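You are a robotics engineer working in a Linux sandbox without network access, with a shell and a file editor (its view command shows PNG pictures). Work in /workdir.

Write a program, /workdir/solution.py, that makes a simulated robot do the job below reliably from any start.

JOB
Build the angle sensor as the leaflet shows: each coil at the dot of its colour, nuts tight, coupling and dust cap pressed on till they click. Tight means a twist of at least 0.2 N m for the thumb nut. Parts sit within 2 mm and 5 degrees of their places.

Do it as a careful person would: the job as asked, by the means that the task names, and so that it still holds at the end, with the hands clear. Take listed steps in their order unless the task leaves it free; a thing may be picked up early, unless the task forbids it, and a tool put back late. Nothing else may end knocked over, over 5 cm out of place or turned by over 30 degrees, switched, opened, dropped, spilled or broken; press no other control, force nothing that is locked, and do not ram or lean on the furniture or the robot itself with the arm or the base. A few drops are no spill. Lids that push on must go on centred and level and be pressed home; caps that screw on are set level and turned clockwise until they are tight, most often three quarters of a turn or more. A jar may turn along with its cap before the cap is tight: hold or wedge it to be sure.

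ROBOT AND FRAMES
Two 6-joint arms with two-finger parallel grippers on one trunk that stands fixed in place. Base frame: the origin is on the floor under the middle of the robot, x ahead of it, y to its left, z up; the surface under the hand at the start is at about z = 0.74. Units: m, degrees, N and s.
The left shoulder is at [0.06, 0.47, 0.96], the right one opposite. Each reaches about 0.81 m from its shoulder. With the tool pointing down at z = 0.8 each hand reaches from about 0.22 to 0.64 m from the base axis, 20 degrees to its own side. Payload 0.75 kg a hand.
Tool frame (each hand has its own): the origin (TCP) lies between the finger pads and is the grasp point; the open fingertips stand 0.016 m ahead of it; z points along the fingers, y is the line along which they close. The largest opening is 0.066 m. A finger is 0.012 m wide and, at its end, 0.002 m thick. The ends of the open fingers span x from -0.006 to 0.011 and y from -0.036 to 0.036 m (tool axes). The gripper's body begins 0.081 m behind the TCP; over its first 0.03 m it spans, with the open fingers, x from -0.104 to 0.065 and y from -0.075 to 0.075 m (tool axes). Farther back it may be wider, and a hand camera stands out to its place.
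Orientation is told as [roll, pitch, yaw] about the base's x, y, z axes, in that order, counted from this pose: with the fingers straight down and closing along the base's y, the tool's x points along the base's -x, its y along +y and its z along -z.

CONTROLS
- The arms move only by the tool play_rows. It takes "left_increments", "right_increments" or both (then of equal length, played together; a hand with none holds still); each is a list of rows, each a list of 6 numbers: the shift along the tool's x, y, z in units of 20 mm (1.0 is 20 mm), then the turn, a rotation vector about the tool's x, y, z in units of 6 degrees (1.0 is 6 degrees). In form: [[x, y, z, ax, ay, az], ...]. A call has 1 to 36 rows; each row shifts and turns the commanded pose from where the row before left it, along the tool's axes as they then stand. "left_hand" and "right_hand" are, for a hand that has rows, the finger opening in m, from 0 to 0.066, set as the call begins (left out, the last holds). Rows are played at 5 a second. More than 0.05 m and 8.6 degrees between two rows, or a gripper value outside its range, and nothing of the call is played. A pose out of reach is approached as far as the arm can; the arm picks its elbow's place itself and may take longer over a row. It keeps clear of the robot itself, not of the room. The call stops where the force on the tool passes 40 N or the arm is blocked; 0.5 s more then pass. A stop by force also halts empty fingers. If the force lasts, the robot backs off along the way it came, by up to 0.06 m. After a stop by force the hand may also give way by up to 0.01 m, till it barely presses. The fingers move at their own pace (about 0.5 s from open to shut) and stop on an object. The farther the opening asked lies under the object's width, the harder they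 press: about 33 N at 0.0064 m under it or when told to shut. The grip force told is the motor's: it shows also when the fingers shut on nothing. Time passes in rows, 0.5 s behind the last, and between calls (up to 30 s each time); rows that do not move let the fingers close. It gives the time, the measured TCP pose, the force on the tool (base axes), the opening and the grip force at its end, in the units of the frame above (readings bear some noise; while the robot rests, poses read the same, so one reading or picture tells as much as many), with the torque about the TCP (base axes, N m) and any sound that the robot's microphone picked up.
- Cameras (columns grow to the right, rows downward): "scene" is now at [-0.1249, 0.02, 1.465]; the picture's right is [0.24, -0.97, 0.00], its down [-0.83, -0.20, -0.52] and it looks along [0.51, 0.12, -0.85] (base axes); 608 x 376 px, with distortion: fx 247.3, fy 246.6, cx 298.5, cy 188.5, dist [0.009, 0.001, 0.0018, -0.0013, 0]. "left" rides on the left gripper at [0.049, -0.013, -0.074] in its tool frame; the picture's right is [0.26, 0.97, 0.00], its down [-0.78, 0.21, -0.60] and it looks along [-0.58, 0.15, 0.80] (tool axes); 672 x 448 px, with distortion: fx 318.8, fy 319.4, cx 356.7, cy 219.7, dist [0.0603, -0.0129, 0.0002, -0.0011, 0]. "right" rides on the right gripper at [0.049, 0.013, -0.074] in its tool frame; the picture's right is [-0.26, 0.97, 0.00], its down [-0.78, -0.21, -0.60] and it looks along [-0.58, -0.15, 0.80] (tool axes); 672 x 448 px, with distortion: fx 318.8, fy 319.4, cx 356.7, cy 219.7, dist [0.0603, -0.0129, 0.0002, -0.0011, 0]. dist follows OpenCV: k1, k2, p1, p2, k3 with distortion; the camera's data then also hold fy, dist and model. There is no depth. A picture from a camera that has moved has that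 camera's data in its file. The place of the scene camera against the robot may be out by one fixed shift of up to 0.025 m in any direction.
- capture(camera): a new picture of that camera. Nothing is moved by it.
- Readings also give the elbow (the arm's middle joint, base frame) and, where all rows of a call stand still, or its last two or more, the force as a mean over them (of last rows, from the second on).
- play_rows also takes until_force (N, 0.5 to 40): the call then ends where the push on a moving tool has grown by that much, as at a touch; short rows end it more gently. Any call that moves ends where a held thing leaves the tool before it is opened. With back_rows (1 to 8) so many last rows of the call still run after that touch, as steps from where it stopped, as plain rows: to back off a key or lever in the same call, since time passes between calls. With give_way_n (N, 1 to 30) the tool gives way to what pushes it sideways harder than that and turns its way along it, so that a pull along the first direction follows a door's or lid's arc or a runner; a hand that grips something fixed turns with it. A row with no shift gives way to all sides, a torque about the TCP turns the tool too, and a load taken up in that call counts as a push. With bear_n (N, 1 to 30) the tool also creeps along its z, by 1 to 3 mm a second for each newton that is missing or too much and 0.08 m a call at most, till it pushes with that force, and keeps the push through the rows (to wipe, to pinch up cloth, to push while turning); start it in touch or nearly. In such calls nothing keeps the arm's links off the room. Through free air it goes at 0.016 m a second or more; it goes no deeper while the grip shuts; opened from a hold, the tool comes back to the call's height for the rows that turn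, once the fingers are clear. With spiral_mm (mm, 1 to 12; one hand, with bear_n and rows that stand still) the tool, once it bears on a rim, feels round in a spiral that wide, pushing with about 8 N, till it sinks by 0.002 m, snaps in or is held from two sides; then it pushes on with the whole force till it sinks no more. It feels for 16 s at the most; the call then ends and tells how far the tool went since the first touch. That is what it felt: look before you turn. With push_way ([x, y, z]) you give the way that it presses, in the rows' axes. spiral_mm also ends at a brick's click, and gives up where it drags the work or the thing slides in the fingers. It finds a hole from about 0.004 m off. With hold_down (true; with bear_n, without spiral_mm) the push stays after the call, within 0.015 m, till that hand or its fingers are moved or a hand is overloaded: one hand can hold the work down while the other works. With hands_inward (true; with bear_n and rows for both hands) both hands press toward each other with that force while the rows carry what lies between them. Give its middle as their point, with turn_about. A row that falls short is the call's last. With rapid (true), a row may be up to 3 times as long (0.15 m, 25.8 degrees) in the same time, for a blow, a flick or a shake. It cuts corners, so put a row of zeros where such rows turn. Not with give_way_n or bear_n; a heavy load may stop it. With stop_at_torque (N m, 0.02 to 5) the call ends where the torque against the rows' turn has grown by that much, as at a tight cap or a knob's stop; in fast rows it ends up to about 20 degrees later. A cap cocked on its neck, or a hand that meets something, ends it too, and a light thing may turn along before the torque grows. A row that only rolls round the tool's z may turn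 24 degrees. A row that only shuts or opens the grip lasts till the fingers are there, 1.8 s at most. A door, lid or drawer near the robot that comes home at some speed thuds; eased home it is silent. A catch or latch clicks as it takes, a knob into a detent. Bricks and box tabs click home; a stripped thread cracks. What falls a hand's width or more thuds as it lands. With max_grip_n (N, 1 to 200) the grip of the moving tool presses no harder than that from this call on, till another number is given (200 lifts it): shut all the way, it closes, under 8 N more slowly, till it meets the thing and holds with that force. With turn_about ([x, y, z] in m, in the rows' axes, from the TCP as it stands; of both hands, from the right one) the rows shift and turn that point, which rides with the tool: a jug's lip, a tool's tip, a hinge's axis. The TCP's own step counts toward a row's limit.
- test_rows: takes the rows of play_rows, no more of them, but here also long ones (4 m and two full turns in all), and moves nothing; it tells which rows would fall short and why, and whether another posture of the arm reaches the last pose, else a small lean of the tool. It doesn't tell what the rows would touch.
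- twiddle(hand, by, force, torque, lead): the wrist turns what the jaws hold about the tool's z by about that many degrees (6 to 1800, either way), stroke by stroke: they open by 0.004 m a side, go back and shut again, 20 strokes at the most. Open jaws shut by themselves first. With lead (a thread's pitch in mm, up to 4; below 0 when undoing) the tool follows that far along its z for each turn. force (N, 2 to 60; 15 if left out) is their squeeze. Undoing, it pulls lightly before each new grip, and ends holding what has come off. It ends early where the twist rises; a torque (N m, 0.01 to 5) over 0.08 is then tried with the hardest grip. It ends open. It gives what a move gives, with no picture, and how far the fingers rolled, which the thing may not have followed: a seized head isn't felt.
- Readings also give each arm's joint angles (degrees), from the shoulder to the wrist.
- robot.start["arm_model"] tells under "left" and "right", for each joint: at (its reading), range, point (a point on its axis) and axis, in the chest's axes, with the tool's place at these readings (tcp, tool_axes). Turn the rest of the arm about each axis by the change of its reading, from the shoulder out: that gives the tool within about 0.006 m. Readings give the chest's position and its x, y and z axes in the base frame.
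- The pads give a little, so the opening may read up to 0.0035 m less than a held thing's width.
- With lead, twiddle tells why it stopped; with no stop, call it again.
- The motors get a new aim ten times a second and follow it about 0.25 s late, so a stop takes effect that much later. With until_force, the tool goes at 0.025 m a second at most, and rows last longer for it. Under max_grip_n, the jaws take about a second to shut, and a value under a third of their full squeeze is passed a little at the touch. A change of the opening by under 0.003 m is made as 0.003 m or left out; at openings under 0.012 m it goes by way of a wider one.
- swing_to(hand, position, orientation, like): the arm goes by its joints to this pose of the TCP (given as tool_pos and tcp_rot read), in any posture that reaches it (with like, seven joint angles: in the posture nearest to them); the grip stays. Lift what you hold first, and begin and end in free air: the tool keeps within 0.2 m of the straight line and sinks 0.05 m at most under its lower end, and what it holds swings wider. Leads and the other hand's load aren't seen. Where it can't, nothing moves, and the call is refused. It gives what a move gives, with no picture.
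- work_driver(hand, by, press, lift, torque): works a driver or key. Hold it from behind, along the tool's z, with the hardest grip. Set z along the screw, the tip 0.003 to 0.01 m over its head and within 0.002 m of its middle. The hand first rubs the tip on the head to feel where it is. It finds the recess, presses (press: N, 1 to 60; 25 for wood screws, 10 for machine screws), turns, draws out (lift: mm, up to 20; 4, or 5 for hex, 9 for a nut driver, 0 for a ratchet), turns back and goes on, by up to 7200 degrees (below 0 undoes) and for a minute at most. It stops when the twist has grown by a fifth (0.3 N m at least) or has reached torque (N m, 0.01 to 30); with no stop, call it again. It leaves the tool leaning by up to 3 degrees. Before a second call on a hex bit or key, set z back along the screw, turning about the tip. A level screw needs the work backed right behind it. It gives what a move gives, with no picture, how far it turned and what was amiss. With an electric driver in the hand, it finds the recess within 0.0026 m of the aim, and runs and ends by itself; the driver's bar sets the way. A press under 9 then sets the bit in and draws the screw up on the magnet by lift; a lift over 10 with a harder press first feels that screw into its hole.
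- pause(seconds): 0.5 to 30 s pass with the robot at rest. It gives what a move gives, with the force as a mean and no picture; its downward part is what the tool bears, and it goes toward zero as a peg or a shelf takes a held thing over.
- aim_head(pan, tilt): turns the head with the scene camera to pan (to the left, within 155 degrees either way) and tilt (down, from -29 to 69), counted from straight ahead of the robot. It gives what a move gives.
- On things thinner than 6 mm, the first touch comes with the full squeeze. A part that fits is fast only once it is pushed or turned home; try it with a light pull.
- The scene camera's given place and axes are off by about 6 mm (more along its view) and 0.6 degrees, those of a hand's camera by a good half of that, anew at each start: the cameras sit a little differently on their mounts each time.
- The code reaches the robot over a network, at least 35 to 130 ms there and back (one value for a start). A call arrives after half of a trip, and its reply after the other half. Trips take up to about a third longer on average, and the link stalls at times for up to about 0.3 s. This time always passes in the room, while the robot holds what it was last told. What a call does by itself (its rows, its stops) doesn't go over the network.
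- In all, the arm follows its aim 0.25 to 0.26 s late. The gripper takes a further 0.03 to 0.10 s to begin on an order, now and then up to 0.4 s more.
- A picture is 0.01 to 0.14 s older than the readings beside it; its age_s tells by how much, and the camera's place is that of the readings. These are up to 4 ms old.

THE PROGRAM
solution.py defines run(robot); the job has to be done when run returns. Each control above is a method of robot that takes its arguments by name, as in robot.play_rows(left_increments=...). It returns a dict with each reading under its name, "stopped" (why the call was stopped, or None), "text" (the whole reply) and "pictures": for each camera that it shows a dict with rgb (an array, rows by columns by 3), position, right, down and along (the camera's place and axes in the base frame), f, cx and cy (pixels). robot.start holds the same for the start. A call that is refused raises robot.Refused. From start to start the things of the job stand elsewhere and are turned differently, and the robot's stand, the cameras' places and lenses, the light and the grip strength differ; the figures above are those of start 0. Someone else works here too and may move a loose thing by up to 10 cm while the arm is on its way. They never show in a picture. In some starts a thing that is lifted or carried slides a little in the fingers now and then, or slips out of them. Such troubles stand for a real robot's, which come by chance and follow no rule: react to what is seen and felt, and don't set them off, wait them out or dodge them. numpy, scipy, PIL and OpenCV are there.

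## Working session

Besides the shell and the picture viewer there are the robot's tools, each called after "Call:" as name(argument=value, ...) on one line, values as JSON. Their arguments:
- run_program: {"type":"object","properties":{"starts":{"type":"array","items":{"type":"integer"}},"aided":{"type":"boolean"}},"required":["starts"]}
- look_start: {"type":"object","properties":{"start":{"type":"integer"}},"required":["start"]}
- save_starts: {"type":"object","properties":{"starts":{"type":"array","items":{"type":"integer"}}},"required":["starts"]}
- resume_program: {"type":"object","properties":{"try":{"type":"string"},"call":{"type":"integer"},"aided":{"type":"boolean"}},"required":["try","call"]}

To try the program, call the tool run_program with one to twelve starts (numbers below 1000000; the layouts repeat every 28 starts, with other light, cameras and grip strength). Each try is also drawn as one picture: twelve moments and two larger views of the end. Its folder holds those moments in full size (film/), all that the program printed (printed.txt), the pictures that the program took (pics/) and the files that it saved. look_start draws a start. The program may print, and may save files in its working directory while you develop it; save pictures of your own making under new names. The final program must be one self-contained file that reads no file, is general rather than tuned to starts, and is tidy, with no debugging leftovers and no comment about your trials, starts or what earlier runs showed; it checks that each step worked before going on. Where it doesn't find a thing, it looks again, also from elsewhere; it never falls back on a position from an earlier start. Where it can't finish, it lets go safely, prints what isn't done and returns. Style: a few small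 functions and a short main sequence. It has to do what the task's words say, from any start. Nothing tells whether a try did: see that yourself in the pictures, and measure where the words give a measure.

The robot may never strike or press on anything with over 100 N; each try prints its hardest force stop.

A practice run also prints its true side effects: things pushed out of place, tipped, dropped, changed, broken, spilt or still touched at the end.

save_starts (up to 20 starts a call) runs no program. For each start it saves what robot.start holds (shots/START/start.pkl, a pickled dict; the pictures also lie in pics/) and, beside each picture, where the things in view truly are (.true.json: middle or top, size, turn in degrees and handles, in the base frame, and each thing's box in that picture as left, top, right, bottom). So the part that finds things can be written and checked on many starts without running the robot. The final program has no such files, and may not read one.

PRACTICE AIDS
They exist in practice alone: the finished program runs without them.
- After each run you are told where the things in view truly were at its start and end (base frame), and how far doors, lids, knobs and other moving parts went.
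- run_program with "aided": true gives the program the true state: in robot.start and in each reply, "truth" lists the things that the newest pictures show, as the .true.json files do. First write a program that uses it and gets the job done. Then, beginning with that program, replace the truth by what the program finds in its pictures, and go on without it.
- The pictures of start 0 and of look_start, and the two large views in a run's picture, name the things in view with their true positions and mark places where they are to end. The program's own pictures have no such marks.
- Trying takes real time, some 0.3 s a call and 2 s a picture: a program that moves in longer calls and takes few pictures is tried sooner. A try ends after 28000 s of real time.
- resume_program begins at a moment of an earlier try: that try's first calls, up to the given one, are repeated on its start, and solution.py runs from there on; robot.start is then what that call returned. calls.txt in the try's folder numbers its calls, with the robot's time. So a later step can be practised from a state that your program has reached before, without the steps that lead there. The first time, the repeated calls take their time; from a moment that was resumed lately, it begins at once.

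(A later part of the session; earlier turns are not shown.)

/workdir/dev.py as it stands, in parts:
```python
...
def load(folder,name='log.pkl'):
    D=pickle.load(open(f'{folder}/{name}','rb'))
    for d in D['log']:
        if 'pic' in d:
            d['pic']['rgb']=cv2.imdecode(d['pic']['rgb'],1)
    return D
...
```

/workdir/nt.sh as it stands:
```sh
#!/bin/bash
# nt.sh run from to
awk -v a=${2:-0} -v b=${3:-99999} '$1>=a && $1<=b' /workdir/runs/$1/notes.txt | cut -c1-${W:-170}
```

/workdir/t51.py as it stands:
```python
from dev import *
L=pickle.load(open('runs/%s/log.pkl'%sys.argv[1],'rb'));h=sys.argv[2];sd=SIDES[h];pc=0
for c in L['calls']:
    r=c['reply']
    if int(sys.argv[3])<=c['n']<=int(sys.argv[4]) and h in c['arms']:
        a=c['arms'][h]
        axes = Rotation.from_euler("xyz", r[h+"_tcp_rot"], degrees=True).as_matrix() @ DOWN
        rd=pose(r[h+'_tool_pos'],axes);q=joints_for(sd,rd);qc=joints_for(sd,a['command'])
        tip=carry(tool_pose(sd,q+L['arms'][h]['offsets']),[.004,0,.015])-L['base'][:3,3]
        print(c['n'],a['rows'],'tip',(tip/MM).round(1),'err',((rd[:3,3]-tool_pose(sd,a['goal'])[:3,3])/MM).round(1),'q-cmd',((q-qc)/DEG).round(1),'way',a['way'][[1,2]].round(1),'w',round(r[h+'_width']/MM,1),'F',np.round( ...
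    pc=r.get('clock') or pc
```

```bash
cd /workdir && cat src/f_survey.py exp/lib.py exp/full.py; cat t61.py; cat sub.py
```

```text
# ---------------------------------------------------------------- looking over the table

WORK_AREA = Chart(25 * MM, (0.2, 0.78), (-0.55, 0.62)).points(TABLE + 0.01).reshape(-1, 3)


def well_seen(arm, tools, points):
    """For each tool pose, which points the hand camera would show steeply and from near enough."""
    seen = []
    for camera in tools @ arm.mount:
        rays = points - camera[:3, 3]
        pixels = arm.lens.pixels(points, camera)
        clear = arm.lens.shows(pixels[:, None] + [(25, 25), (-25, 25), (0, -25)]).all(1)
        seen.append(clear & (np.linalg.norm(rays, axis=1) < 0.42) & (unit(rays)[:, 2] < -0.68))
    return seen


def survey_poses(bench, points, wanted):
    """Arms and tool poses that between them show each point as often as is wanted."""
    options, covers = [], []
    for arm in bench.arms:
        grid = np.meshgrid(np.arange(-30, 91, 10) * DEG, np.arange(0.25, 0.7, 0.06), [0.95, 1.0], np.array([-15, 0, 15]) * DEG,
                           np.array([-30, 0, 30]) * DEG)
        heading, out, z, tilt, swerve = (g.ravel() for g in grid)
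        heading, out = heading * arm.side + bench.chance.uniform(-5, 5) * DEG, out + bench.chance.uniform(-0.02, 0.02)
        places = shoulder(arm.side) * [1, 1, 0] + np.c_[out * np.cos(heading), out * np.sin(heading), z]
        tools = stack(places, tool_axes(heading + swerve, tilt))
        tools = tools[(arm.room(tools) > 2 * DEG) & (places[:, 0] > 0.22) & (places[:, 1] * arm.side < 0.1)]
        tools = tools[bench.clearance(tools, gripper_points(arm.side, OPEN)[::5]) > 0.04]
        options += [(arm, tool) for tool in tools]
        covers += well_seen(arm, tools, points)
    covers, eyes = np.array(covers, float), np.array([(tool @ arm.mount)[:3, 3] for arm, tool in options])
    wanted, chosen = np.array(wanted, float), []
    while (covers @ wanted).max() > min(4, len(points) / 2):
        best = np.argmax(covers @ wanted)
        chosen.append(options[best])
        wanted = np.maximum(wanted - covers[best], 0)
        covers[np.linalg.norm(eyes - eyes[best], axis=1) < 0.05] = 0
    return sorted(chosen, key=lambda o: (o[0].side, heading_to(o[0], o[1][:3, 3]) * o[0].side))


def survey(bench, points, wanted):
    """Pictures from the hand cameras that show the points."""
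    views = []
    for arm, tool in survey_poses(bench, points, wanted):
        bench.make_way(arm)
        bench.travel(arm, tool, opening=OPEN)
        views.append(arm.look())
        log("survey", views[-1], arm)
    return views


def work_top(bench, head_view):
    """The cells of the chart that belong to this table and do not lie under what stands at its back."""
    mat = head_view.colours(CHART.points(TABLE)) == MAT
    _, labels = cv2.connectedComponents(opened(mat, 0.015).astype(np.uint8))
    near = labels[on_fixture(bench, CHART.points(TABLE), 0.1) & (labels > 0)]
    outline = cv2.convexHull(cv2.findNonZero((labels == np.bincount(near).argmax()).astype(np.uint8)))
    top = cv2.fillConvexPoly(np.zeros(mat.shape, np.uint8), outline, 1)
    top |= np.roll(top, -12, 0) & (CHART.xy[..., 0] < 0.24)
    x, y = np.moveaxis(CHART.xy, -1, 0)
    return (top > 0) & (bench.relief < 0.84) & (x > PLATFORM_EDGE) & (x < 0.8) & (abs(y) < 0.62)


# ---------------------------------------------------------------- finding the parts

SURE, LIKELY = 0.7, 0.33


def colour_shares(views, z):
    """For each colour class, the share of the pictures that show a cell of the chart in it at this height."""
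    points = CHART.points(z)
    votes = np.zeros((BLUE + 1,) + points.shape[:2], np.float32)
    for view in views:
        rays = points - view.camera[:3, 3]
        near = np.nonzero(np.einsum("ijk,ijk->ij", rays, rays) < 2.4 * rays[..., 2] ** 2)
        colours = view.colours(points[near])
        votes[(colours,) + near] += (colours >= 0) * unit(rays[near])[:, 2] ** 2
    return votes / np.maximum(votes.sum(0), 1e-6)


def patches(shares, kind, allowed):
    """Places where a patch of the kind's colour and size stands out from what is round it, the clearest first."""
    span = int((kind.patch + 0.01) / CHART.pitch) + 1
    radius = np.hypot(*np.mgrid[-span:span + 1, -span:span + 1]) * CHART.pitch
    inner, outer = radius < kind.patch, (radius > kind.patch + 0.003) & (radius < kind.patch + 0.01)
    contrast = cv2.filter2D(shares[kind.paint[0][1]].sum(0), -1, inner / inner.sum() - 0.85 * outer / outer.sum())
    peaks = (contrast == cv2.dilate(contrast, disc(2 * kind.patch + 0.006))) & (contrast > 0.22) & allowed
    return CHART.xy[peaks][np.argsort(-contrast[peaks])]


def paint_match(views, kind, places, others=()):
    """For each of a stack of poses, how well the pictures' colours agree with the kind's."""
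    shares = []
    for points, colours in kind.paint:
        world = points @ np.swapaxes(places[:, :3, :3], 1, 2) + places[:, None, :3, 3]
        seen = np.array([view.colours(world) for view in views])
        shares.append((np.isin(seen, colours).sum((0, 2)) + 0.5) / ((seen >= 0).sum((0, 2)) + 1))
    return np.mean(shares, 0)


def resting_poses(views, kind, xy, floor):
    """The ways in which a part may rest on a surface at this height with its patch at xy, where its colours fit."""
    if kind.keyed:
        flat = np.array([pose(np.r_[xy, floor + 0.006], rot_z(a)) for a in np.arange(0, 360, 5) * DEG])
        match = paint_match(views, kind, flat)
        best = flat[np.argmax(match + np.roll(match, 1) + np.roll(match, -1))]
        return [best @ pose([0, 0, z], rot_z(a * DEG)) for a in (0, -6, 6) for z in (0.003, -0.005)]
    patch = np.array([0, 0, kind.paint[0][0][0, 2]])
    ways = [(0, 0, patch[2] + 0.002)] + [(180, 0, kind.height - patch[2])] * (not kind.long and not kind.flips)
    ways += [(90, heading, kind.lying) for heading in range(0, 180 if kind.flips else 360, 20)]
    ways += [(19, heading, patch[2] + 0.003) for heading in range(0, 360, 72) if kind.height < 0.03]
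    poses = np.array([pose(np.r_[xy, floor + z], rot_z(heading * DEG) @ rot_y(tilt * DEG)) @ pose(-patch) for tilt, heading, z in ways])
    match = paint_match(views, kind, poses)
    return poses[match > match.max() - 0.3]


def best_views(views, point, radius, count=3):
    """The pictures that show most of what lies round the point, from near and from above."""
    rim = point + np.array([polar(radius, a) + (0,) for a in range(0, 360, 45)] + [(0, 0, 0.02)])
    rays = np.array([view.camera[:3, 3] for view in views]) - point
    shown = np.array([view.shows(view.pixels(rim)).mean() for view in views])
    merit = shown ** 3 * rays[:, 2] / (rays ** 2).sum(1)
    return [views[k] for k in np.argsort(-merit)[:count] if merit[k] > 0.35 * merit.max() and shown[k] > 0.5]


def agreement(views, kind, place, others):
    """How well a part in this pose explains the pictures' edges and colours."""
    edges = np.mean([fit_shape([view], kind.shape, place, spread_of(0.7, 0.5), others, (2, 1.5)).score for view in views])
    return edges * min(1.0, paint_match(views, kind, place[None])[0] / 0.6) / kind.clarity


def recognise(views, kind, xy, floor, others):
    """The pose in which a part of this kind explains the pictures best near xy, and how well it does."""
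    views = best_views(views, np.r_[xy, floor + 0.01], kind.patch + 0.004)
    best, first = (0.0, None), 0.0
    for guess in resting_poses(views, kind, xy, floor) if views else ():
        spread = spread_of([5, 5, 4 if len(views) > 1 else 2], [7, 7, 10], lever=guess[:3, 3] - carry(guess, kind.shape.middle))
        start = search_shape(views[0], kind.shape, guess, spread, others, 8, 1, (9, 7, 5, 4, 3, 2) if kind.keyed else (4, 3, 2))
        first = max(first, start.score)
        if start.score < max(0.7 * first, 0.2):
            continue
        place = fit_shape(views, kind.shape, guess, spread, others, (4, 3, 2, 2), start.pose).pose
        score = agreement(views, kind, place, others) * (1 if kind.long or place[2, 2] > 0.8 else 0.8)
        if score > best[0] and -0.005 < kind.shape.lowest(place) - floor < 0.016:
            best = score, place
        if best[0] > 0.78:
            break
    return best


def overlaps(part, bench):
    """Whether a part would take up the same room as the sensor or another part; the board may overhang one."""
    def inside(one, shape, place):
        within = shape.gap(carry(inv(place) @ one.pose, one.kind.paint[0][0])) < 1.5 * MM
        return within.mean() > (0.6 if shape is BOARD.shape else 0)
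    return any(inside(part, *thing) for thing in bench.things()) or any(inside(p, part.shape, part.pose) for p in bench.parts)


def missing(bench):
    """How many parts of each kind are neither fitted nor known to lie somewhere."""
    known = bench.fitted + [part.kind for part in bench.parts]
    return {kind: kind.count - known.count(kind) for kind in KINDS if kind.count > known.count(kind)}


def find_parts(bench, views, allowed, floor):
    """Adds the missing parts that the pictures show on a surface at this height to the bench."""
    low, high, found = colour_shares(views, floor + 0.012), colour_shares(views, floor + 0.023), []
    for kind, count in missing(bench).items():
        for xy in patches(high if kind is SHAFT else low, kind, allowed)[:count + 14]:
            sure = [part for score, part in found if score > SURE]
            if sum(part.kind is kind for part in sure) >= count:
                break
            others = bench.things() + [(part.shape, part.pose) for part in sure]
            if all(shape.gap(carry(inv(place), [np.r_[xy, floor + 0.01]]))[0] > 0 for shape, place in others):
                score, place = recognise(views, kind, xy, floor, others)
                doubted = any(other is kind and np.linalg.norm(xy - spot[:2]) < 0.02 for other, spot in bench.doubted)
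                if score > (SURE if doubted else LIKELY):
                    found.append((score, Part(kind, place)))
    for score, part in sorted(found, key=lambda f: -f[0]):
        if part.kind in missing(bench) and not overlaps(part, bench):
            bench.parts.append(part)
            note_part(part, score)


def chart_table(bench, views):
    """Heights of the mat, of the dark holders on it and of what stands behind them; and where the mat is bare."""
    shares = colour_shares(views, TABLE + 0.002)
    seen = shares.sum(0) > 0.5
    bench.mat, bench.dark = np.where(seen, shares[MAT] > 0.25, bench.mat), np.where(seen, shares[DARK] > 0.4, bench.dark)
    under = np.any([footprint(part, 0.005 if part.kind.keyed else 0.002) for part in bench.parts] + [seen & False], 0)
    holders = opened(~bench.mat & bench.dark & ~under, 0.007)
    bench.relief = np.maximum(skyline(bench, ~bench.mat & ~grown(holders | under, 0.004), 0.06), TABLE + 0.008 * holders)
    bench.relief[on_fixture(bench, CHART.points(TABLE), 0.002)] = BASE_TOP - 0.008
    bench.relief[CHART.xy[..., 0] < PLATFORM_EDGE] = PLATFORM_TOP
    keyed = np.any([footprint(part, 0.008) for part in bench.parts if part.kind.keyed] + [seen & False], 0)
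    bench.bare = (bench.relief == TABLE) & (bench.mat | under & ~grown(holders, 0.01)) & ~keyed


def floors(bench):
    """The surfaces on which a part may lie: their cells and heights."""
    points = CHART.points(TABLE)
    fixture, deck = on_fixture(bench, points), np.linalg.norm(CHART.xy - bench.base[:2, 3], axis=-1) < 0.069
    deck_height = 0.052 if PLATE in bench.fitted else 0.04 if BOARD in bench.fitted else 0.0
    return [(bench.top & ~fixture, TABLE), (fixture & ~deck, BASE_TOP - 0.008), (deck, BASE_TOP + deck_height)]


def search(bench, around=None, radius=0.13):
    """Looks for the missing parts, round a point or all over the table; more often where the mat is covered."""
    cells = CHART.cells(WORK_AREA)
    keep = bench.top[cells]
    if around is not None:
        keep &= np.linalg.norm(WORK_AREA[:, :2] - around[:2], axis=1) < radius
    views = survey(bench, WORK_AREA[keep], (1 + (around is not None) + grown(~bench.mat, 0.015)[cells])[keep].clip(1, 2))
    for part in list(bench.parts):
        showing = best_views(views, part.middle, part.kind.patch + 0.004)
        near = around is None or np.linalg.norm(part.middle[:2] - around[:2]) < radius
        if near and showing and paint_match(showing, part.kind, part.pose[None])[0] < 0.3:
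            bench.parts.remove(part)
    for allowed, floor in floors(bench)[:3 if bench.fitted or bench.doubted else 2]:
        if missing(bench):
            find_parts(bench, views, allowed, floor)
    chart_table(bench, views)


def first_search(bench, head_view):
    bench.top = work_top(bench, head_view)
    bench.mat = head_view.colours(CHART.points(TABLE)) == MAT
    bench.dark = np.zeros_like(bench.mat)
    search(bench)


import pickle, time, sys
DEBUG=[];CALLS=[];LINES=[];STATE=dict(robot=None,t0=time.process_time(),real=time.time());LIMIT=100
class TimeUp(BaseException): pass
def log(tag,view,arm,**k):
    if not any(d.get('id')==id(view) and d['n']==STATE['robot'].n for d in DEBUG[-3:]):
        k['pic']=dict(rgb=cv2.imencode('.jpg',view.rgb,[cv2.IMWRITE_JPEG_QUALITY,98,cv2.IMWRITE_JPEG_SAMPLING_FACTOR,cv2.IMWRITE_JPEG_SAMPLING_FACTOR_444])[1],f=view.matrix[0,0],fy=view.matrix[1,1],cx=view.matrix[0,2],cy=view.matrix[1,2],dist=view.dist)
        k['free']=cv2.imencode('.png',view.free)[1]
    if k.get('fit') is not None: k['fit']=tuple(k['fit'])
    b=STATE['robot'].bench
    DEBUG.append(dict(k,tag=tag,id=id(view),n=STATE['robot'].n,camera=view.camera,read=getattr(view,'read_joints',None),h=arm and arm.name,w=arm and arm.width,fitted=len(b.fitted)))
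def dump(bench,name='log.pkl'):
    pickle.dump(dict(calls=CALLS,log=DEBUG,base=bench.base,arms={a.name:dict(offsets=a.offsets,mount=a.mount,nominal=a.nominal_mount) for a in bench.arms}),open(name,'wb'))
def note(*a):
    r=STATE['robot']
    line=' '.join(str(np.round(x,1).tolist() if isinstance(x,np.ndarray) else round(float(x),2) if isinstance(x,float) else x) for x in a).replace(', ',',')
    open('notes.txt','a').write('%d %s\n'%(r.n if r else 0,line))
UNITS=np.array([MM,MM,MM,DEG,DEG,DEG])
def note_fit(tag,fit,a,b): note(tag,float(fit.score),fit.count,step_between(a,b)/UNITS)
def note_part(part,score): note('found',part.kind.name,float(score),part.middle/MM,int(np.arccos(np.clip(part.pose[2,2],-1,1))/DEG))
def note_peck(f,count,got,gate): note(' peck',count,np.r_[got[:2]@f.sight[:2],got[:2]@np.cross(UP,f.sight)[:2]]/MM,round(got[2]/DEG,1),'dz',round((f.height()-gate)/MM,1))
def last_truth():
    t=[c['reply'].get('truth') for c in CALLS[-2:] if c['reply'].get('truth')]
    return t[-1] if t else []
TNAME={'circuit board':'round circuit board','bearing':'ball bearing','coupling':'shaft coupling'}
def true_of(bench,part,base):
    T=last_truth();h=[t for t in T if 'housing' in t['name']];name='coil' if 'coil' in part.kind.name else TNAME.get(part.kind.name,part.kind.name)
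    if h: STATE['housing']=np.array(h[0]['centre'])-[0,0,.025]
    STATE['housing']=np.array([.02+round((bench.base[0,3]-.02)/.05)*.05,round(bench.base[1,3]/.05)*.05,BASE_TOP])
    mine=part.middle-base[:3,3];c=[(np.array(t['centre'])-STATE['housing']-mine,t) for t in T if t['name']==name]
    return min(c,key=lambda c:np.linalg.norm(c[0])) if c else None
def note_truth(bench,grip,base):
    c=true_of(bench,grip.part,base)
    if c: note('  true-mine',c[0]/MM,'tilt',c[1].get('tilt'),round(float(np.arccos(min(1,abs(grip.part.pose[2,2])))/DEG),1))
def note_seated(bench,part,seated,free,home):
    c=true_of(bench,Part(part.kind,home),bench.base)
    note('SEATED?',float(seated.score),seated.count,step_between(home,seated.pose)/UNITS,'free',float(free.score),free.count,step_between(home,free.pose)/UNITS,'true',c and c[0]/MM,c and c[1].get('tilt'))
def note_stroke(f,done,stopped):
    r=CALLS[-1]['reply'];note(' stroke',round(done/DEG),f.miss()[0]/MM,'tq',round(float(f.arm.twist),2),nut_truth(f))
class Rec:
    def __init__(s,robot,n=0): s.robot,s.start,s.Refused,s.n,s.bench,s.clock=robot,robot.start,robot.Refused,n,None,0;STATE['robot']=s
    def __getattr__(s,name):
        def call(**k):
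            if time.time()-STATE['real']>LIMIT*60: raise TimeUp()
            r=getattr(s.robot,name)(**k);s.n+=1;s.clock=r.get('clock') or s.clock
            CALLS.append(dict(n=s.n,name=name,args={a:b for a,b in k.items() if 'increments' not in a},reply={a:b for a,b in r.items() if a not in('pictures','text')},
                arms={a.name:dict(command=a.command,goal=a.goal-a.offsets,way=a.way.copy(),rows=len(k[a.name+'_increments'])) for a in (s.bench.arms if s.bench else []) if a.name+'_increments' in k}))
            for t in r.get('truth') or []:
                if 'housing' in t['name']: STATE['housing']=np.array(t['centre'])-[0,0,.025]
            return r
        return call
def _flat(o,memo):
    if isinstance(o,Rec): return ('@robot',)
    if isinstance(o,Kind): return ('@kind',o.name)
    if isinstance(o,View): return None
    if isinstance(o,dict): return {k:_flat(v,memo) for k,v in o.items() if k!='pictures'}
    if isinstance(o,tuple) and hasattr(o,'_fields'): return ('@nt',type(o).__name__,[_flat(v,memo) for v in o])
    if isinstance(o,(list,tuple)): return type(o)(_flat(v,memo) for v in o)
    if type(o).__name__ in globals() and type(o) is globals()[type(o).__name__] and hasattr(o,'__dict__') and type(o).__module__==Part.__module__:
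        if id(o) in memo: return ('@ref',id(o))
        memo[id(o)]=1;return ('@obj',type(o).__name__,id(o),_flat(o.__dict__,memo))
    return o
def _unflat(o,memo,robot):
    if isinstance(o,tuple) and o and isinstance(o[0],str) and o[0][:1]=='@':
        if o[0]=='@robot': return robot
        if o[0]=='@kind': return {k.name:k for k in KINDS}[o[1]]
        if o[0]=='@nt': return globals()[o[1]](*[_unflat(v,memo,robot) for v in o[2]])
        if o[0]=='@ref': return memo[o[1]]
        c=globals()[o[1]];x=memo[o[2]]=c.__new__(c);x.__dict__.update(_unflat(o[3],memo,robot));return x
    if isinstance(o,dict): return {k:_unflat(v,memo,robot) for k,v in o.items()}
    if isinstance(o,(list,tuple)): return type(o)(_unflat(v,memo,robot) for v in o)
    return o
import gzip
def checkpoint(bench):
    r=bench.robot;pickle.dump(_flat(bench,{}),gzip.open(f'ck{r.n}.pkl','wb',1))
def restore(robot,run,n):
    r=Rec(robot,n);b=r.bench=_unflat(pickle.load(gzip.open(f'/workdir/runs/{run}/ck{n}.pkl','rb')),{},r)
    for a in b.arms: a.lens=View(pickle.load(open('/workdir/shots/0/start.pkl','rb'))['pictures'][a.name],a.mount);w=a.width;a.width=OPEN;a.mask_fingers(a.lens);a.width=w
    for p in b.parts+[b.shaft]:
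        if p: p.shape=p.kind.shape
    return b
def recorded(robot):
    r=Rec(robot);r.bench=Bench(r);return r.bench
_print=print
def print(*a):
    note('!!',*a);STATE['said']=STATE.get('said',0)+1
    if 'was found that' in str(a):
        STATE['lost']=STATE.get('lost',0)+1
        if STATE['lost']>1: raise TimeUp()
    if STATE['said']<1: _print(STATE['robot'].n,len(STATE['robot'].bench.fitted),*a)
def build(bench,upto=99):
    try:
        for k,seat in enumerate(seats(bench)[:upto]):
            if k<len(bench.fitted): continue
            checkpoint(bench);note('=====',k,seat.kind.name,'t',round(bench.robot.clock),'cpu',round(time.process_time()-STATE['t0']),'rss',rss())
            if not install(bench,seat): _print('FAILED',k,seat.kind.name);break
        checkpoint(bench)
        for a in bench.arms: bench.park(a)
    except TimeUp: _print('TIME UP')
    finally: dump(bench);_print('fitted',len(bench.fitted),'cpu',round(time.process_time()-STATE['t0']),'rss',rss())
def nut_truth(f):
    c=carry(f.bench.base,f.seat.pose[:3,3]);T=[t for t in last_truth() if 'nut' in t['name'] and np.linalg.norm(np.array(t['centre'])-c)<.025]
    return (T[0]['centre'][2],T[0]['yaw'],T[0]['tilt']) if T else ''
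def rss():
def run(robot):
    bench=recorded(robot)
    try: first_search(bench,find_base(bench))
    finally: dump(bench)
    build(bench)
from t53 import *
import re
for run in('053_start35','053_start16','050_start4','053_start10','053_start27'):
  cks=sorted(int(re.findall(r'ck(\d+)',f)[0]) for f in glob.glob(f'runs/{run}/ck*'));far=None
  for n in(cks[0],cks[11]):
    b=restore(R,run,n);far=far or max((p for p in b.parts if p.kind is BEARING),key=lambda p:p.middle[0])
    if n==cks[0]: relief=b.relief
    b.relief=relief;b.parts=[p for p in b.parts if p.kind is not BEARING]+[far];p=far
    s=Station(b,p,p.pose);out=[]
    for k,arm in enumerate(b.arms):
        near,wide=(gripper_points(arm.side,o) for o in(.04,OPEN))
        for i,j in zip(*np.nonzero(s.reach[k]<5)):
            t=s.tools[i,j][None];g=[b.clearance(w,c,[p],.03)[0]/MM for w,c in((t,near[near[:,2]<.002]),(backed(t,.02),near),(backed(t,.05),wide))]
            out.append((round(min(g),1),arm.name[0],round(TILTS[i]/DEG),HEADINGS[j]/DEG//1,round(s.reach[k,i,j],1),np.round(g).astype(int).tolist()))
    print(run,n);[print('   ',*o) for o in sorted(out,reverse=True)[:4]]
def sub(f,a,b,n=1):
    f=f if '/' in f else [g for g in __import__('glob').glob('/workdir/src/*.py') if g.split('/')[-1].startswith(f)][0]
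    s=open(f).read();assert s.count(a)>=1,(f,a);assert n!=1 or s.count(a)==1,('many',f,a);open(f,'w').write(s.replace(a,b))
def between(f,a,b,new):
    f=[g for g in __import__('glob').glob('/workdir/src/*.py') if g.split('/')[-1].startswith(f)][0]
    s=open(f).read();i=s.index(a);j=s.index(b,i) if b else len(s);open(f,'w').write(s[:i]+new+s[j:])
```

```bash
cd /workdir && cat t53.py | head -40; cat show.py | head -60; ./nt.sh 053_start35 80 130 | cut -c1-200; ls runs/053_start35 | head -30
```

```text
from dev import *
exec(open('exp/lib.py').read());print=_print
def note(*a): pass
def log(*a,**k): pass
class R: start=None;Refused=None
def views_of(run,lo,hi,tag='survey'):
    L=pickle.load(open(f'runs/{run}/log.pkl','rb'));V=[]
    for d in L['log']:
        if lo<=d['n']<=hi and d['tag']==tag and 'pic' in d:
            p=dict(d['pic']);p['rgb']=cv2.imdecode(p['rgb'],1);v=View(p,d['camera']);v.free=cv2.imdecode(d['free'],0);v.n=d['n'];V.append(v)
    return V
if __name__=='__main__':
    run='050_start15';b=restore(R,run,88);V=views_of(run,0,88)
    sh=colour_shares(V,TABLE+.012)
    print(patches(sh,BOARD,b.top))
    for xy in patches(sh,BOARD,b.top)[:3]: print(recognise(V,BOARD,xy,TABLE,[(b.sensor,b.base)]))
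    bv=best_views(V,np.array([.37,-.164,.75]),.072)
    pal=np.array([[128,128,128],[150,255,100],[0,100,0],[0,0,0],[255,255,255],[0,0,255],[0,128,255],[0,255,255],[255,0,0]],np.uint8)
    cv2.imwrite('v/a.png',cv2.resize(np.vstack([np.hstack([v.rgb[...,::-1] for v in bv]),np.hstack([pal[v.classes] for v in bv])]),None,fx=.66,fy=.66,interpolation=cv2.INTER_AREA))
    for v in bv:
        hsv=cv2.cvtColor(cv2.GaussianBlur(v.rgb.astype(np.float32),(0,0),.7)/255,cv2.COLOR_RGB2HSV)
        for r,z in((25,.752),(50,.752),(100,.74)):
            P=np.array([np.r_[np.add(polar(r*MM,a),(.37,-.164)),z] for a in range(0,360,10)]);print(v.n,r,np.percentile(hsv[v.cells(v.pixels(P))],[20,50,80],axis=0).T.ravel())
# show.py RUN n[:tag] ... : logged pictures with fitted outlines
from dev import *
import re
exec(open('exp/lib.py').read());print=_print
class R: start=None;Refused=None
K={k.name:k for k in KINDS};ims=[];crop=None;s=2
for a in sys.argv[1:]:
    if a[0]=='c': crop=int(a[1:]);continue
    if a[0]=='s': s=float(a[1:]);continue
    if 'start' in a:
        run=a;L=pickle.load(open(f'runs/{run}/log.pkl','rb'));cks=sorted(int(re.findall(r'ck(\d+)',f)[0]) for f in glob.glob(f'runs/{run}/ck*.pkl'));continue
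    n=int(a.rstrip('r'));D=[d for d in L['log'] if d['n']==n];d0=[d for d in D if 'pic' in d][0]
    p=dict(d0['pic']);p['rgb']=cv2.imdecode(p['rgb'],1);v=View(p,d0['camera']);v.free=cv2.imdecode(d0['free'],0)
    b=restore(R,run,max([c for c in cks if c<n] or cks[:1]));items=[]
    for d in D:
        if d.get('fit') is not None: items.append((b.sensor if d['tag'] in('sensor','base') else K[d['kind']].shape,d['fit'][0]))
    im=draw(v,[] if a[-1]=='r' else items,s)
    if crop and items:
        c=v.pixels(carry(items[-1][1],items[-1][0].middle))*s;im=cv2.getRectSubPix(im,(crop,crop),tuple(map(float,np.rint(c))))
    cv2.putText(im,run[-2:]+':'+a,(5,20),0,.7,(0,0,255),2);ims.append(im)
w=max(1,min(len(ims),1400//ims[0].shape[1]));ims+=[0*ims[0]]*(-len(ims)%w)
cv2.imwrite('v/a.png',np.vstack([np.hstack(ims[k:k+w]) for k in range(0,len(ims),w)]))
88 found spacer 0.96 [640.8,39.7,761.7] 0
88 found coupling 0.93 [334.6,-241.6,750.6] 1
88 found dust cap 0.87 [434.6,-205.7,749.3] 1
88 found circuit board 0.87 [453.1,-440.2,762.6] 4
88 found bearing 0.86 [540.5,112.9,744.7] 0
88 found yellow coil 0.82 [478.8,378.5,755.7] 0
88 found red coil 0.82 [420.3,177.4,758.1] 1
88 found thumb nut 0.81 [397.1,71.6,747.3] 0
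88 found yellow coil 0.8 [414.9,242.5,759.3] 0
88 found thumb nut 0.79 [394.0,-17.0,748.0] 1
88 found bearing 0.79 [647.5,-55.0,744.8] 0
88 found thumb nut 0.79 [399.3,-147.6,747.9] 1
88 found red coil 0.76 [466.5,192.3,760.2] 1
88 found end plate 0.75 [654.3,-307.4,752.2] 1
88 found spacer 0.71 [581.0,270.2,759.4] 0
88 found blue coil 0.7 [578.7,311.8,754.6] 2
88 found spacer 0.68 [509.2,301.8,759.3] 0
88 found magnet shaft 0.68 [319.1,243.8,782.1] 0
88 found blue coil 0.57 [351.7,124.8,755.4] 14
88 ===== 0 bearing t 150 cpu 32 rss [275,212]
88 route bearing 1 right 7.9 45.0 3.29 4.610973
88 route bearing 1 right 7.9 45.0 3.29 4.610973
90 loose 0.64 0 [-2.1,-1.2,-0.6,-0.5,1.6,0.1]
97 STOP stopped in row 6 (right hand): the arm was blocked (hand on something outside); the commanded pose is now the 
97 !! Trying again: something is in the way of the fingers
99 route bearing 1 right 9.63 45.0 5.02 4.610973
99 route bearing 1 right 9.63 45.0 5.02 4.610973
101 loose 0.68 0 [0.7,0.0,-1.3,-0.2,0.3,0.0]
108 STOP stopped in row 4 (right hand): the force on the tool passed its limit at 49 N (the readings are from after the
108 !! Trying again: something is in the way of the fingers
110 route bearing 1 left 3.83 35.0 1.11 2.7143414
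110 route bearing 1 left 3.83 35.0 1.11 2.7143414
113 loose 0.72 0 [0.7,-0.8,1.1,-0.8,0.5,0.2]
118 gripped 30.5 [0.1,0.2,-0.5] q3 66.46
120 held 0.67 160 [-0.1,-0.1,-1.0,-0.0,0.5,0.0]
123 held 0.62 160 [0.1,0.1,0.8,-0.0,1.1,0.1]
123 sensor 0.53 417 [0.1,0.1,-0.1,0.1,0.1,0.0]
123   true-mine [-1.2,1.4,1.0] tilt 1 0.9
125 rim 5.49
126  peck 0 [1.4,0.1] -0.0 dz -1.1
calls.txt
ck147.pkl
ck170.pkl
ck196.pkl
ck239.pkl
ck265.pkl
ck320.pkl
ck347.pkl
ck375.pkl
ck424.pkl
ck457.pkl
ck483.pkl
ck512.pkl
ck547.pkl
ck88.pkl
film
film.png
log.pkl
notes.txt
pics
printed.txt
solution.py
```

```bash
cd /workdir && cat src/b_vis.py; ls shots | head -40
```

```text
# ---------------------------------------------------------------- shapes and their outlines

def tube(radius, z0, z1, at=(0, 0), bore=0.0, edges="tbs"):
    """An upright tube in mm. edges: t top rim, b bottom rim, s sides, i and j the bore's rims."""
    return at[0] * MM, at[1] * MM, z0 * MM, z1 * MM, radius * MM, bore * MM, edges


def ring(radius, z, at=(0, 0)):
    return at[0] * MM, at[1] * MM, z * MM, radius * MM


def polygon(corners, z):
    points = [np.array([x, y, z]) * MM for x, y in corners]
    return list(zip(points, points[1:] + points[:1]))


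class Shape:
    """A rigid thing made of upright tubes, with further circles and lines that show on it."""

    def __init__(self, tubes, rings=(), lines=()):
        self.pieces = list(tubes), list(rings), list(lines)
        self.tubes = np.array([t[:6] for t in tubes])
        rings, sides = list(rings), []
        for x, y, z0, z1, radius, bore, edges in tubes:
            rims = {"t": (z1, radius), "b": (z0, radius), "i": (z1, bore), "j": (z0, bore)}
            rings += [(x, y) + rims[e] for e in edges if e in rims]
            if "s" in edges:
                count = int(np.clip((z1 - z0) / (1.7 * MM), 1, 24))
                heights = z0 + (np.arange(count) + 0.5) / count * (z1 - z0)
                sides += [(x, y, z, radius, way) for z in heights for way in (-1, 1)]
        self.sides = np.array(sides).reshape(-1, 5)
        points, ways = [], []
        for x, y, z, radius in rings:
            count = int(np.clip(radius / (0.27 * MM), 16, 110))
            a = (np.arange(count) + 0.5) / count * 2 * np.pi
            points.append(np.c_[x + radius * np.cos(a), y + radius * np.sin(a), z + 0 * a])
            ways.append(np.c_[-np.sin(a), np.cos(a), 0 * a])
        for start, end in lines:
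            count = int(np.clip(np.linalg.norm(end - start) / (3.1 * MM), 3, 36))
            points.append(start + np.outer((np.arange(count) + 0.5) / count, end - start))
            ways.append(np.tile(unit(end - start), (count, 1)))
        self.points, self.ways = np.vstack(points), np.vstack(ways)
        x, y, z0, z1, radius, _ = self.tubes.T
        self.middle = np.array([0, 0, (z0.min() + z1.max()) / 2])
        self.size = np.hypot(np.hypot(x, y) + radius, np.maximum(z1 - self.middle[2], self.middle[2] - z0)).max()

    def joined(self, other, by):
        """This shape with another one set upright on it."""
        tubes, rings, lines = other.pieces
        return Shape(self.pieces[0] + [(t[0] + by[0], t[1] + by[1], t[2] + by[2], t[3] + by[2]) + t[4:] for t in tubes],
                     self.pieces[1] + [(r[0] + by[0], r[1] + by[1], r[2] + by[2], r[3]) for r in rings],
                     self.pieces[2] + [(a + by, b + by) for a, b in lines])

    def gap(self, points):
        """The distance from each point, given in the shape's frame, to the nearest tube."""
        x, y, z0, z1, radius, _ = self.tubes.T
        side = np.hypot(points[..., 0, None] - x, points[..., 1, None] - y) - radius
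        end = np.maximum(z0 - points[..., 2, None], points[..., 2, None] - z1)
        outside = np.hypot(np.maximum(side, 0), np.maximum(end, 0))
        return (outside + np.minimum(np.maximum(side, end), 0)).min(-1)

    def lowest(self, place):
        """The height of the shape's lowest point in this pose."""
        x, y, z0, z1, radius, _ = self.tubes.T
        ends = carry(place, np.c_[np.r_[x, x], np.r_[y, y], np.r_[z0, z1]])
        return (ends[:, 2] - np.r_[radius, radius] * np.hypot(*place[:2, 2])).min()

    def outline(self, eye):
        """Points on the edges as seen from eye, and the edges' directions there."""
        away = eye[:2] - self.sides[:, :2]
        radius = self.sides[:, 3]
        spread = np.arccos(np.minimum(radius / np.maximum(np.linalg.norm(away, axis=1), 1e-9), 1))
        a = np.arctan2(away[:, 1], away[:, 0]) + self.sides[:, 4] * spread
        sides = self.sides[:, :3] + radius[:, None] * np.c_[np.cos(a), np.sin(a), 0 * a]
        return np.vstack([self.points, sides]), np.vstack([self.ways, np.tile(UP, (len(a), 1))])

    def hides(self, eye, points, grow):
        """Which points the tubes, made larger by grow, hide from eye."""
        ray = points - eye
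        x, y, z0, z1, radius, bore = (c[None, :] for c in self.tubes.T)
        dx, dy, dz = (np.where(abs(c) < 1e-9, 1e-9, c)[:, None] for c in ray.T)
        low, high = (z0 - grow - eye[2]) / dz, (z1 + grow - eye[2]) / dz
        flat = dx * dx + dy * dy
        middle = ((x - eye[0]) * dx + (y - eye[1]) * dy) / flat
        miss = (x - eye[0]) ** 2 + (y - eye[1]) ** 2 - middle ** 2 * flat
        outer = np.sqrt(np.maximum((radius + grow) ** 2 - miss, 0) / flat)
        inner = np.sqrt(np.maximum(np.where(bore > 0, bore - grow, 0) ** 2 - miss, 0) / flat)
        enter = np.maximum(np.maximum(np.minimum(low, high), middle - outer), 0)
        leave = np.minimum(np.minimum(np.maximum(low, high), middle + outer), 1)
        return ((enter < leave) & ((enter < middle - inner) | (leave > middle + inner))).any(1)


OTHER, MAT, GREEN, DARK, PALE, RED, ORANGE, YELLOW, BLUE = range(9)


def colour_classes(rgb):
    """A colour class for each pixel; brightness and the hue of green are taken relative to the table's mat."""
    hue, saturation, value = cv2.split(cv2.cvtColor(rgb / 255, cv2.COLOR_RGB2HSV))
    mat = (abs(hue - 160) < 12) & (saturation > 0.4)
    mat_hue, mat_value = (np.median(hue[mat]), np.median(value[mat])) if mat.mean() > 0.05 else (158, 0.75)
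    grey = saturation < 0.27
    return np.select(
        [(value < 0.16) | grey & (value < 0.57 * mat_value), grey, abs(hue - mat_hue - 6) < 15, (hue > 95) & (hue < 160),
         (hue > 200) & (hue < 260), (hue < 12) | (hue > 335), hue < 33, hue < 75],
        [DARK, PALE, MAT, GREEN, BLUE, RED, ORANGE, YELLOW], OTHER).astype(np.uint8)


def camera_pose(picture):
    axes = np.stack([picture["right"], picture["down"], picture["along"]], 1)
    return pose(picture["position"], turn(turn_of(axes)))


class View:
    """A picture, the pose of its camera, and the part of it that the fingers leave free."""

    def __init__(self, picture, camera):
        self.rgb, self.camera = picture["rgb"], camera
        self.matrix = np.array([[picture["f"], 0, picture["cx"]], [0, picture["fy"], picture["cy"]], [0, 0, 1]])
        self.dist = np.asarray(picture["dist"], float)
        self.free = np.zeros(self.rgb.shape[:2], np.uint8)
        self.free[3:-3, 3:-3] = 1
        smooth = cv2.GaussianBlur(self.rgb.astype(np.float32), (0, 0), 0.7)
        self.slopes = [cv2.Scharr(smooth, cv2.CV_32F, 1 - k, k).astype(np.int16) for k in (0, 1)]
        self.classes = colour_classes(smooth)

    def pixels(self, points, camera=None):
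        """Where the points show; those behind the camera land outside the picture."""
        local = carry(inv(self.camera if camera is None else camera), points)
        depth = np.maximum(local[..., 2], 1e-3)
        x, y = np.clip(local[..., 0] / depth, -1.9, 1.9), np.clip(local[..., 1] / depth, -1.9, 1.9)
        k1, k2, p1, p2, _ = self.dist
        r2 = x * x + y * y
        gain = 1 + k1 * r2 + k2 * np.minimum(r2, 3) ** 2
        u = x * gain + 2 * p1 * x * y + p2 * (r2 + 2 * x * x)
        v = y * gain + p1 * (r2 + 2 * y * y) + 2 * p2 * x * y
        out = np.stack([u, v], -1) * self.matrix.diagonal()[:2] + self.matrix[:2, 2]
        return np.where(local[..., 2:] > 0.01, out, -1e3)

    def rays(self, pixels):
        flat = cv2.undistortPoints(np.asarray(pixels, float).reshape(-1, 1, 2), self.matrix, self.dist)[:, 0]
        return np.c_[flat, np.ones(len(flat))] @ self.camera[:3, :3].T

    def at_height(self, pixels, z):
        rays, eye = self.rays(pixels), self.camera[:3, 3]
        return eye + rays * ((z - eye[2]) / np.minimum(rays[:, 2], -1e-3))[:, None]

    def sample(self, image, pixels):
        grid = np.asarray(pixels, np.float32).reshape(len(pixels), -1, 2)
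        out = cv2.remap(image, grid, None, cv2.INTER_LINEAR)
        return out.reshape(pixels.shape[:-1] + image.shape[2:])

    def cells(self, pixels):
        u, v = np.moveaxis(np.rint(pixels).astype(int), -1, 0)
        return np.clip(v, 0, self.free.shape[0] - 1), np.clip(u, 0, self.free.shape[1] - 1)

    def shows(self, pixels):
        return self.free[self.cells(pixels)] > 0

    def colours(self, points):
        """The colour class in which each point shows, or -1 where the picture does not reach."""
        cells = self.cells(self.pixels(points))
        return np.where(self.free[cells] > 0, self.classes[cells].astype(int), -1)

    def edge_strength(self, pixels, normals):
        """How much more the colour changes across the expected edge than along it."""
        gx, gy = (self.sample(s, pixels) / np.float32(32) for s in self.slopes)
        nx, ny = normals.T[..., None, None].astype(np.float32)
        across = np.linalg.norm(gx * nx + gy * ny, axis=-1)
        along = np.linalg.norm(gx * ny - gy * nx, axis=-1)
        return np.maximum(across - along, 0)


Edges = namedtuple("Edges", "points pixels normals index")
Fit = namedtuple("Fit", "pose score count information")


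def visible_edges(view, shape, place, others=()):
    """The edges of a shape at this place that the picture should show."""
    eye = view.camera[:3, 3]
    own_eye = carry(inv(place), eye)
    points, ways = shape.outline(own_eye)
    world = carry(place, points)
    pixels = view.pixels(world)
    index = np.flatnonzero(view.shows(pixels))
    index = index[~shape.hides(own_eye, points[index], -0.15 * MM)]
    for other, other_place in others:
        back = inv(other_place)
        index = index[~other.hides(carry(back, eye), carry(back, world[index]), 0.6 * MM)]
    way = view.pixels(carry(place, points[index] + 0.2 * MM * ways[index])) - pixels[index]
    return Edges(world[index], pixels[index], unit(way[:, ::-1] * [1, -1]), index)


def find_edges(view, edges, reach):
    """For each expected edge point, the offset in pixels to the likeliest edge and its weight."""
    offsets = np.arange(-reach - 0.5, reach + 0.6, 0.5)
    strength = view.edge_strength(edges.pixels[:, None] + offsets[:, None] * edges.normals[:, None], edges.normals)
    middle = strength[:, 1:-1]
    peak = (middle >= strength[:, :-2]) & (middle > strength[:, 2:])
    merit = peak * middle / (middle + 6) * np.exp(-0.5 * (offsets[1:-1] / (0.8 * reach)) ** 2)
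    best = merit.argmax(1)
    rows = np.arange(len(best))
    a, b, c = (strength[rows, best + k] for k in range(3))
    offset = offsets[best + 1] + 0.25 * np.clip((a - c) / np.minimum(a - 2 * b + c, -1e-6), -1, 1)
    return offset, peak[rows, best] * b * b / (b * b + 25)


def edge_gains(view, edges, centre):
    """Pixels that each edge point moves across its edge per shift and per turn about centre."""
    local = carry(inv(view.camera), edges.points)
    scale = view.matrix[0, 0] / local[:, 2:]
    push = np.c_[edges.normals, -(edges.normals * local[:, :2]).sum(1) / local[:, 2]] * scale
    push = push @ view.camera[:3, :3].T
    return np.c_[push, np.cross(edges.points - centre, push)]


def fit_shape(views, shape, guess, spread, others=(), reaches=(6, 4, 3, 2, 2, 1.5), start=None):
    """Pulls a shape onto the edges in the pictures. spread is the covariance of the guess."""
    prior = np.linalg.inv(spread)
    place, information = guess if start is None else start, prior
    for reach in reaches:
        seen = [(view, visible_edges(view, shape, place, others)) for view in views]
        found = [find_edges(view, edges, reach) + (edge_gains(view, edges, place[:3, 3]),)
                 for view, edges in seen if len(edges.index) >= 8]
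        if not found:
            return Fit(guess, 0.0, 0, prior)
        offset, weight, gains = (np.concatenate(column) for column in zip(*found))
        drift, step = step_between(guess, place), np.zeros(6)
        for width in (0.7 * reach, 0.4 * reach, 0.3 * reach):
            trust = weight / (1 + ((offset - gains @ step) / width) ** 2) ** 2
            trust *= 0.5 / max(0.3 * reach, 0.5) ** 2
            information = prior + gains.T @ (trust[:, None] * gains)
            step = np.linalg.solve(information, gains.T @ (trust * offset) - prior @ drift)
        place = nudged(place, step)
    score = np.mean(weight / (1 + ((offset - gains @ step) / 0.8) ** 4))
    return Fit(place, score, len(offset), information)


def likely_shifts(view, edges, reach, count):
    """The shifts of the picture, within reach pixels, at which the edges fit best."""
    stride = max(1.0, reach / 22)
    line = np.arange(-reach, reach + 0.1, stride)
    shifts = np.stack(np.meshgrid(line, line), -1).reshape(-1, 2)
    pick = np.linspace(0, len(edges.index) - 1, min(len(edges.index), 120)).astype(int)
    strength = view.edge_strength(edges.pixels[pick, None] + shifts, edges.normals[pick])
    merit = (strength / (strength + 4)).mean(0).reshape(len(line), -1)
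    peaks = np.flatnonzero(merit == cv2.dilate(merit, np.ones((5, 5))))
    return shifts[peaks[np.argsort(-merit.ravel()[peaks])[:count]]]


def search_shape(view, shape, guess, spread, others=(), reach=20, count=3, reaches=(4, 3, 2, 2, 1.5)):
    """As fit_shape, from a guess that may be out by up to reach pixels."""
    edges = visible_edges(view, shape, guess, others)
    if len(edges.index) < 8:
        return Fit(guess, 0.0, 0, np.linalg.inv(spread))
    gains = edge_gains(view, edges, guess[:3, 3])
    solve = np.linalg.solve(np.linalg.inv(spread) + gains.T @ gains, gains.T)
    fits = [fit_shape([view], shape, guess, spread, others, reaches, nudged(guess, solve @ (edges.normals @ shift)))
            for shift in likely_shifts(view, edges, reach, count)]
    return max(fits, key=lambda fit: fit.score * min(1, fit.count / (0.7 * len(edges.index))))


def spread_of(shift_mm, turn_deg, axes=np.eye(3), lever=np.zeros(3)):
    """Covariance of a pose that may shift along and turn about these axes; lever leads from the pivot to it."""
    frame = np.kron(np.eye(2), axes)
    frame[:3, 3:] = np.cross(lever, np.eye(3)) @ axes
    sigma = np.r_[np.broadcast_to(shift_mm, 3) * MM, np.broadcast_to(turn_deg, 3) * DEG]
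    return frame @ np.diag(sigma ** 2) @ frame.T
0
1
10
11
12
13
14
15
16
17
18
19
2
20
21
22
23
24
25
26
27
28
29
3
4
5
6
7
8
9
```

```bash
cd /workdir && python show.py s1 053_start35 90 101 && python - <<'E'
import cv2,glob
a=cv2.imread('v/a.png')
import pickle
ims=[]
for s in (7,16):
    p=pickle.load(open(f'shots/{s}/start.pkl','rb'))['pictures']['scene']['rgb'][...,::-1]
    ims.append(cv2.resize(p[0:224,170:506],(672,448),interpolation=cv2.INTER_CUBIC))
import numpy as np
cv2.imwrite('v/a.png',np.vstack([a,np.hstack(ims)]))
E
python t51.py 053_start35 right 88 110 | cut -c1-220; ./nt.sh 053_start16 80 100 | cut -c1-200
```

```text
89 11 tip [109.1  -5.8  30.8] err [-5.7  6.7 -1.6] q-cmd [ 1.   0.7  0.9 -0.9  0.8  1.7] way [ 1. -1.] w 66.0 F [-11  -6   4] dt 13.5 {'hand': 0.066} 
91 3 tip [110.8  10.6   9.3] err [-11.4  17.3   4.4] q-cmd [ 1.9  0.1  1.7 -0.1 -1.   0.5] way [ 1. -1.] w 40.8 F [-14  -3   5] dt 1.5 {'ip_n': 60, 'hand': 0.04} 
92 3 tip [110.4  10.7   8.7] err [-11.5  17.3   3.8] q-cmd [ 1.8  0.3  1.1  1.3  0.  -1.2] way [ 1. -1.] w 41.0 F [-14  -3   6] dt 1.1 {} 
93 3 tip [110.8  10.2   7.9] err [-11.1  17.    3.1] q-cmd [1.8 0.5 0.5 0.4 0.8 0.2] way [ 1. -1.] w 41.5 F [-18  -2   6] dt 1.2 {} 
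94 3 tip [111.5  10.5   7.4] err [-10.6  17.2   2.5] q-cmd [ 1.8  0.5  0.3  0.3 -0.2  0.1] way [1. 1.] w 41.8 F [-1 12  4] dt 1.2 {} 
95 2 tip [110.3   9.5   5.5] err [-11.5  16.4   0.7] q-cmd [ 1.8  0.8  0.2  0.4  1.1 -0.1] way [ 1. -1.] w 41.8 F [-17   2   7] dt 0.9 {} 
96 2 tip [111.1   9.4   6.3] err [-10.9  16.2   1.4] q-cmd [1.8 2.5 0.  0.2 0.6 0.3] way [-1.  1.] w 42.5 F [ 4 20 -4] dt 1.0 {} 
97 6 tip [115.2  14.  -10.8] err [-12.7  16.2   2.8] q-cmd [ 1.7  0.1  1.3  1.2  0.4 -0.8] way [ 1. -1.] w 40.0 F [10  8 -4] dt 1.8 {} stopped in row 6 (right hand): the arm was blocked (hand on something outside); the c
98 2 tip [119.1  16.1   2.7] err [ 3.5  2.  13.4] q-cmd [ 0.   0.5  0.6 -0.8  0.1  0.7] way [-0.  0.] w 40.0 F [ 9  6 -5] dt 1.0 {} 
99 12 tip [121.2  17.3 149.3] err [ 1.4  0.8 26.3] q-cmd [-0.1  0.2  1.6 -0.5 -0.5  0.5] way [-1. -1.] w 40.0 F [-1 -1 -4] dt 3.0 {} 
100 5 tip [115.  -14.6  39.7] err [ 2.1 -1.1  7. ] q-cmd [-0.1 -0.2  0.7  1.9 -0.  -1.8] way [1. 1.] w 66.0 F [0 1 6] dt 3.3 {'hand': 0.066} 
102 4 tip [121.  -12.4   1.1] err [-0.5 -4.6 -3.7] q-cmd [-0.5  0.4  1.8 -0.1  0.  -0. ] way [ 1. -1.] w 40.0 F [-12 -10   4] dt 1.6 {'ip_n': 60, 'hand': 0.04} 
103 1 tip [121.6 -12.8   1.7] err [ 0.1 -4.7 -3.1] q-cmd [-0.4  0.6  1.2 -1.5  0.8  0.9] way [ 1. -1.] w 39.8 F [-16 -13   6] dt 0.7 {} 
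104 1 tip [123.  -11.3   2.8] err [ 1.5 -3.5 -2. ] q-cmd [-0.5  0.7  1.   0.2  0.8 -0.6] way [ 1. -1.] w 39.5 F [-17 -14   7] dt 0.9 {} 
105 1 tip [125.  -10.6   5. ] err [ 3.3 -3.   0.1] q-cmd [-0.6  2.5  0.4  0.2 -0.4 -0.3] way [-1.  1.] w 39.8 F [13  7 -6] dt 0.8 {} 
106 1 tip [124.1 -11.5   5.2] err [ 2.4 -3.8  0.3] q-cmd [-0.5  2.3  1.4 -0.2 -0.3  0.4] way [-1. -1.] w 39.8 F [ 1 -2 -5] dt 0.7 {} 
107 1 tip [124.3 -11.    5.5] err [ 2.7 -3.3  0.6] q-cmd [-0.6  0.6  1.   0.2  0.  -0.4] way [ 1. -1.] w 39.5 F [-12 -10   4] dt 0.8 {} 
108 5 tip [126.5 -10.8   5.2] err [-1.3 -7.6 18.8] q-cmd [-0.7 -2.9  4.1  0.7  1.2 -2.1] way [ 1. -1.] w 39.8 F [-2 -3  5] dt 1.2 {} stopped in row 4 (right hand): the force on the tool passed its limit at 49 N (the read
109 2 tip [130.   -8.6  18.1] err [ 3.   1.7 12.7] q-cmd [-0.1  0.3  1.7  0.7 -1.5 -0. ] way [0. 0.] w 40.0 F [13  9 -4] dt 1.0 {} 
110 10 tip [131.7  -8.1 137.5] err [ 1.2  0.2 19.1] q-cmd [ 0.2  0.5  2.2 -0.  -1.2  0.7] way [-1. -1.] w 40.0 F [ 0  0 -4] dt 2.5 {} 
87 found coupling 0.96 [356.7,1.3,748.0] 0
87 found spacer 0.96 [733.1,301.7,759.8] 0
87 found spacer 0.95 [561.0,245.0,759.4] 0
87 found spacer 0.94 [662.6,111.2,754.1] 0
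87 found magnet shaft 0.92 [587.3,382.2,779.8] 0
87 found dust cap 0.88 [393.0,-134.7,746.9] 1
87 found bearing 0.86 [489.8,431.5,746.9] 7
87 found thumb nut 0.84 [523.5,-106.5,746.5] 1
87 found thumb nut 0.81 [352.5,66.8,746.9] 6
87 found red coil 0.79 [477.5,249.1,758.5] 0
87 found red coil 0.79 [558.1,200.6,755.3] 1
87 found yellow coil 0.79 [342.8,347.7,755.4] 1
87 found yellow coil 0.77 [361.0,245.6,757.8] 19
87 found blue coil 0.77 [448.6,320.9,759.5] 1
87 found blue coil 0.73 [364.2,141.4,754.3] 2
87 found thumb nut 0.61 [412.1,67.2,748.1] 1
87 found end plate 0.59 [689.3,-292.3,753.8] 0
87 found circuit board 0.55 [493.8,-377.2,755.3] 0
87 found bearing 0.54 [656.8,55.7,745.5] 2
87 ===== 0 bearing t 156 cpu 32 rss [270,208]
87 route bearing 1 left 11.83 50.0 4.66 7.1654534
87 route bearing 2 left 10.63 50.0 4.66 1.9701357
90 loose 0.68 0 [2.7,2.1,-1.8,0.6,-1.9,-0.3]
97 !! Trying again: something is in the way of the fingers
99 route bearing 1 left 1.21 15.0 0.07 1.1417426
```

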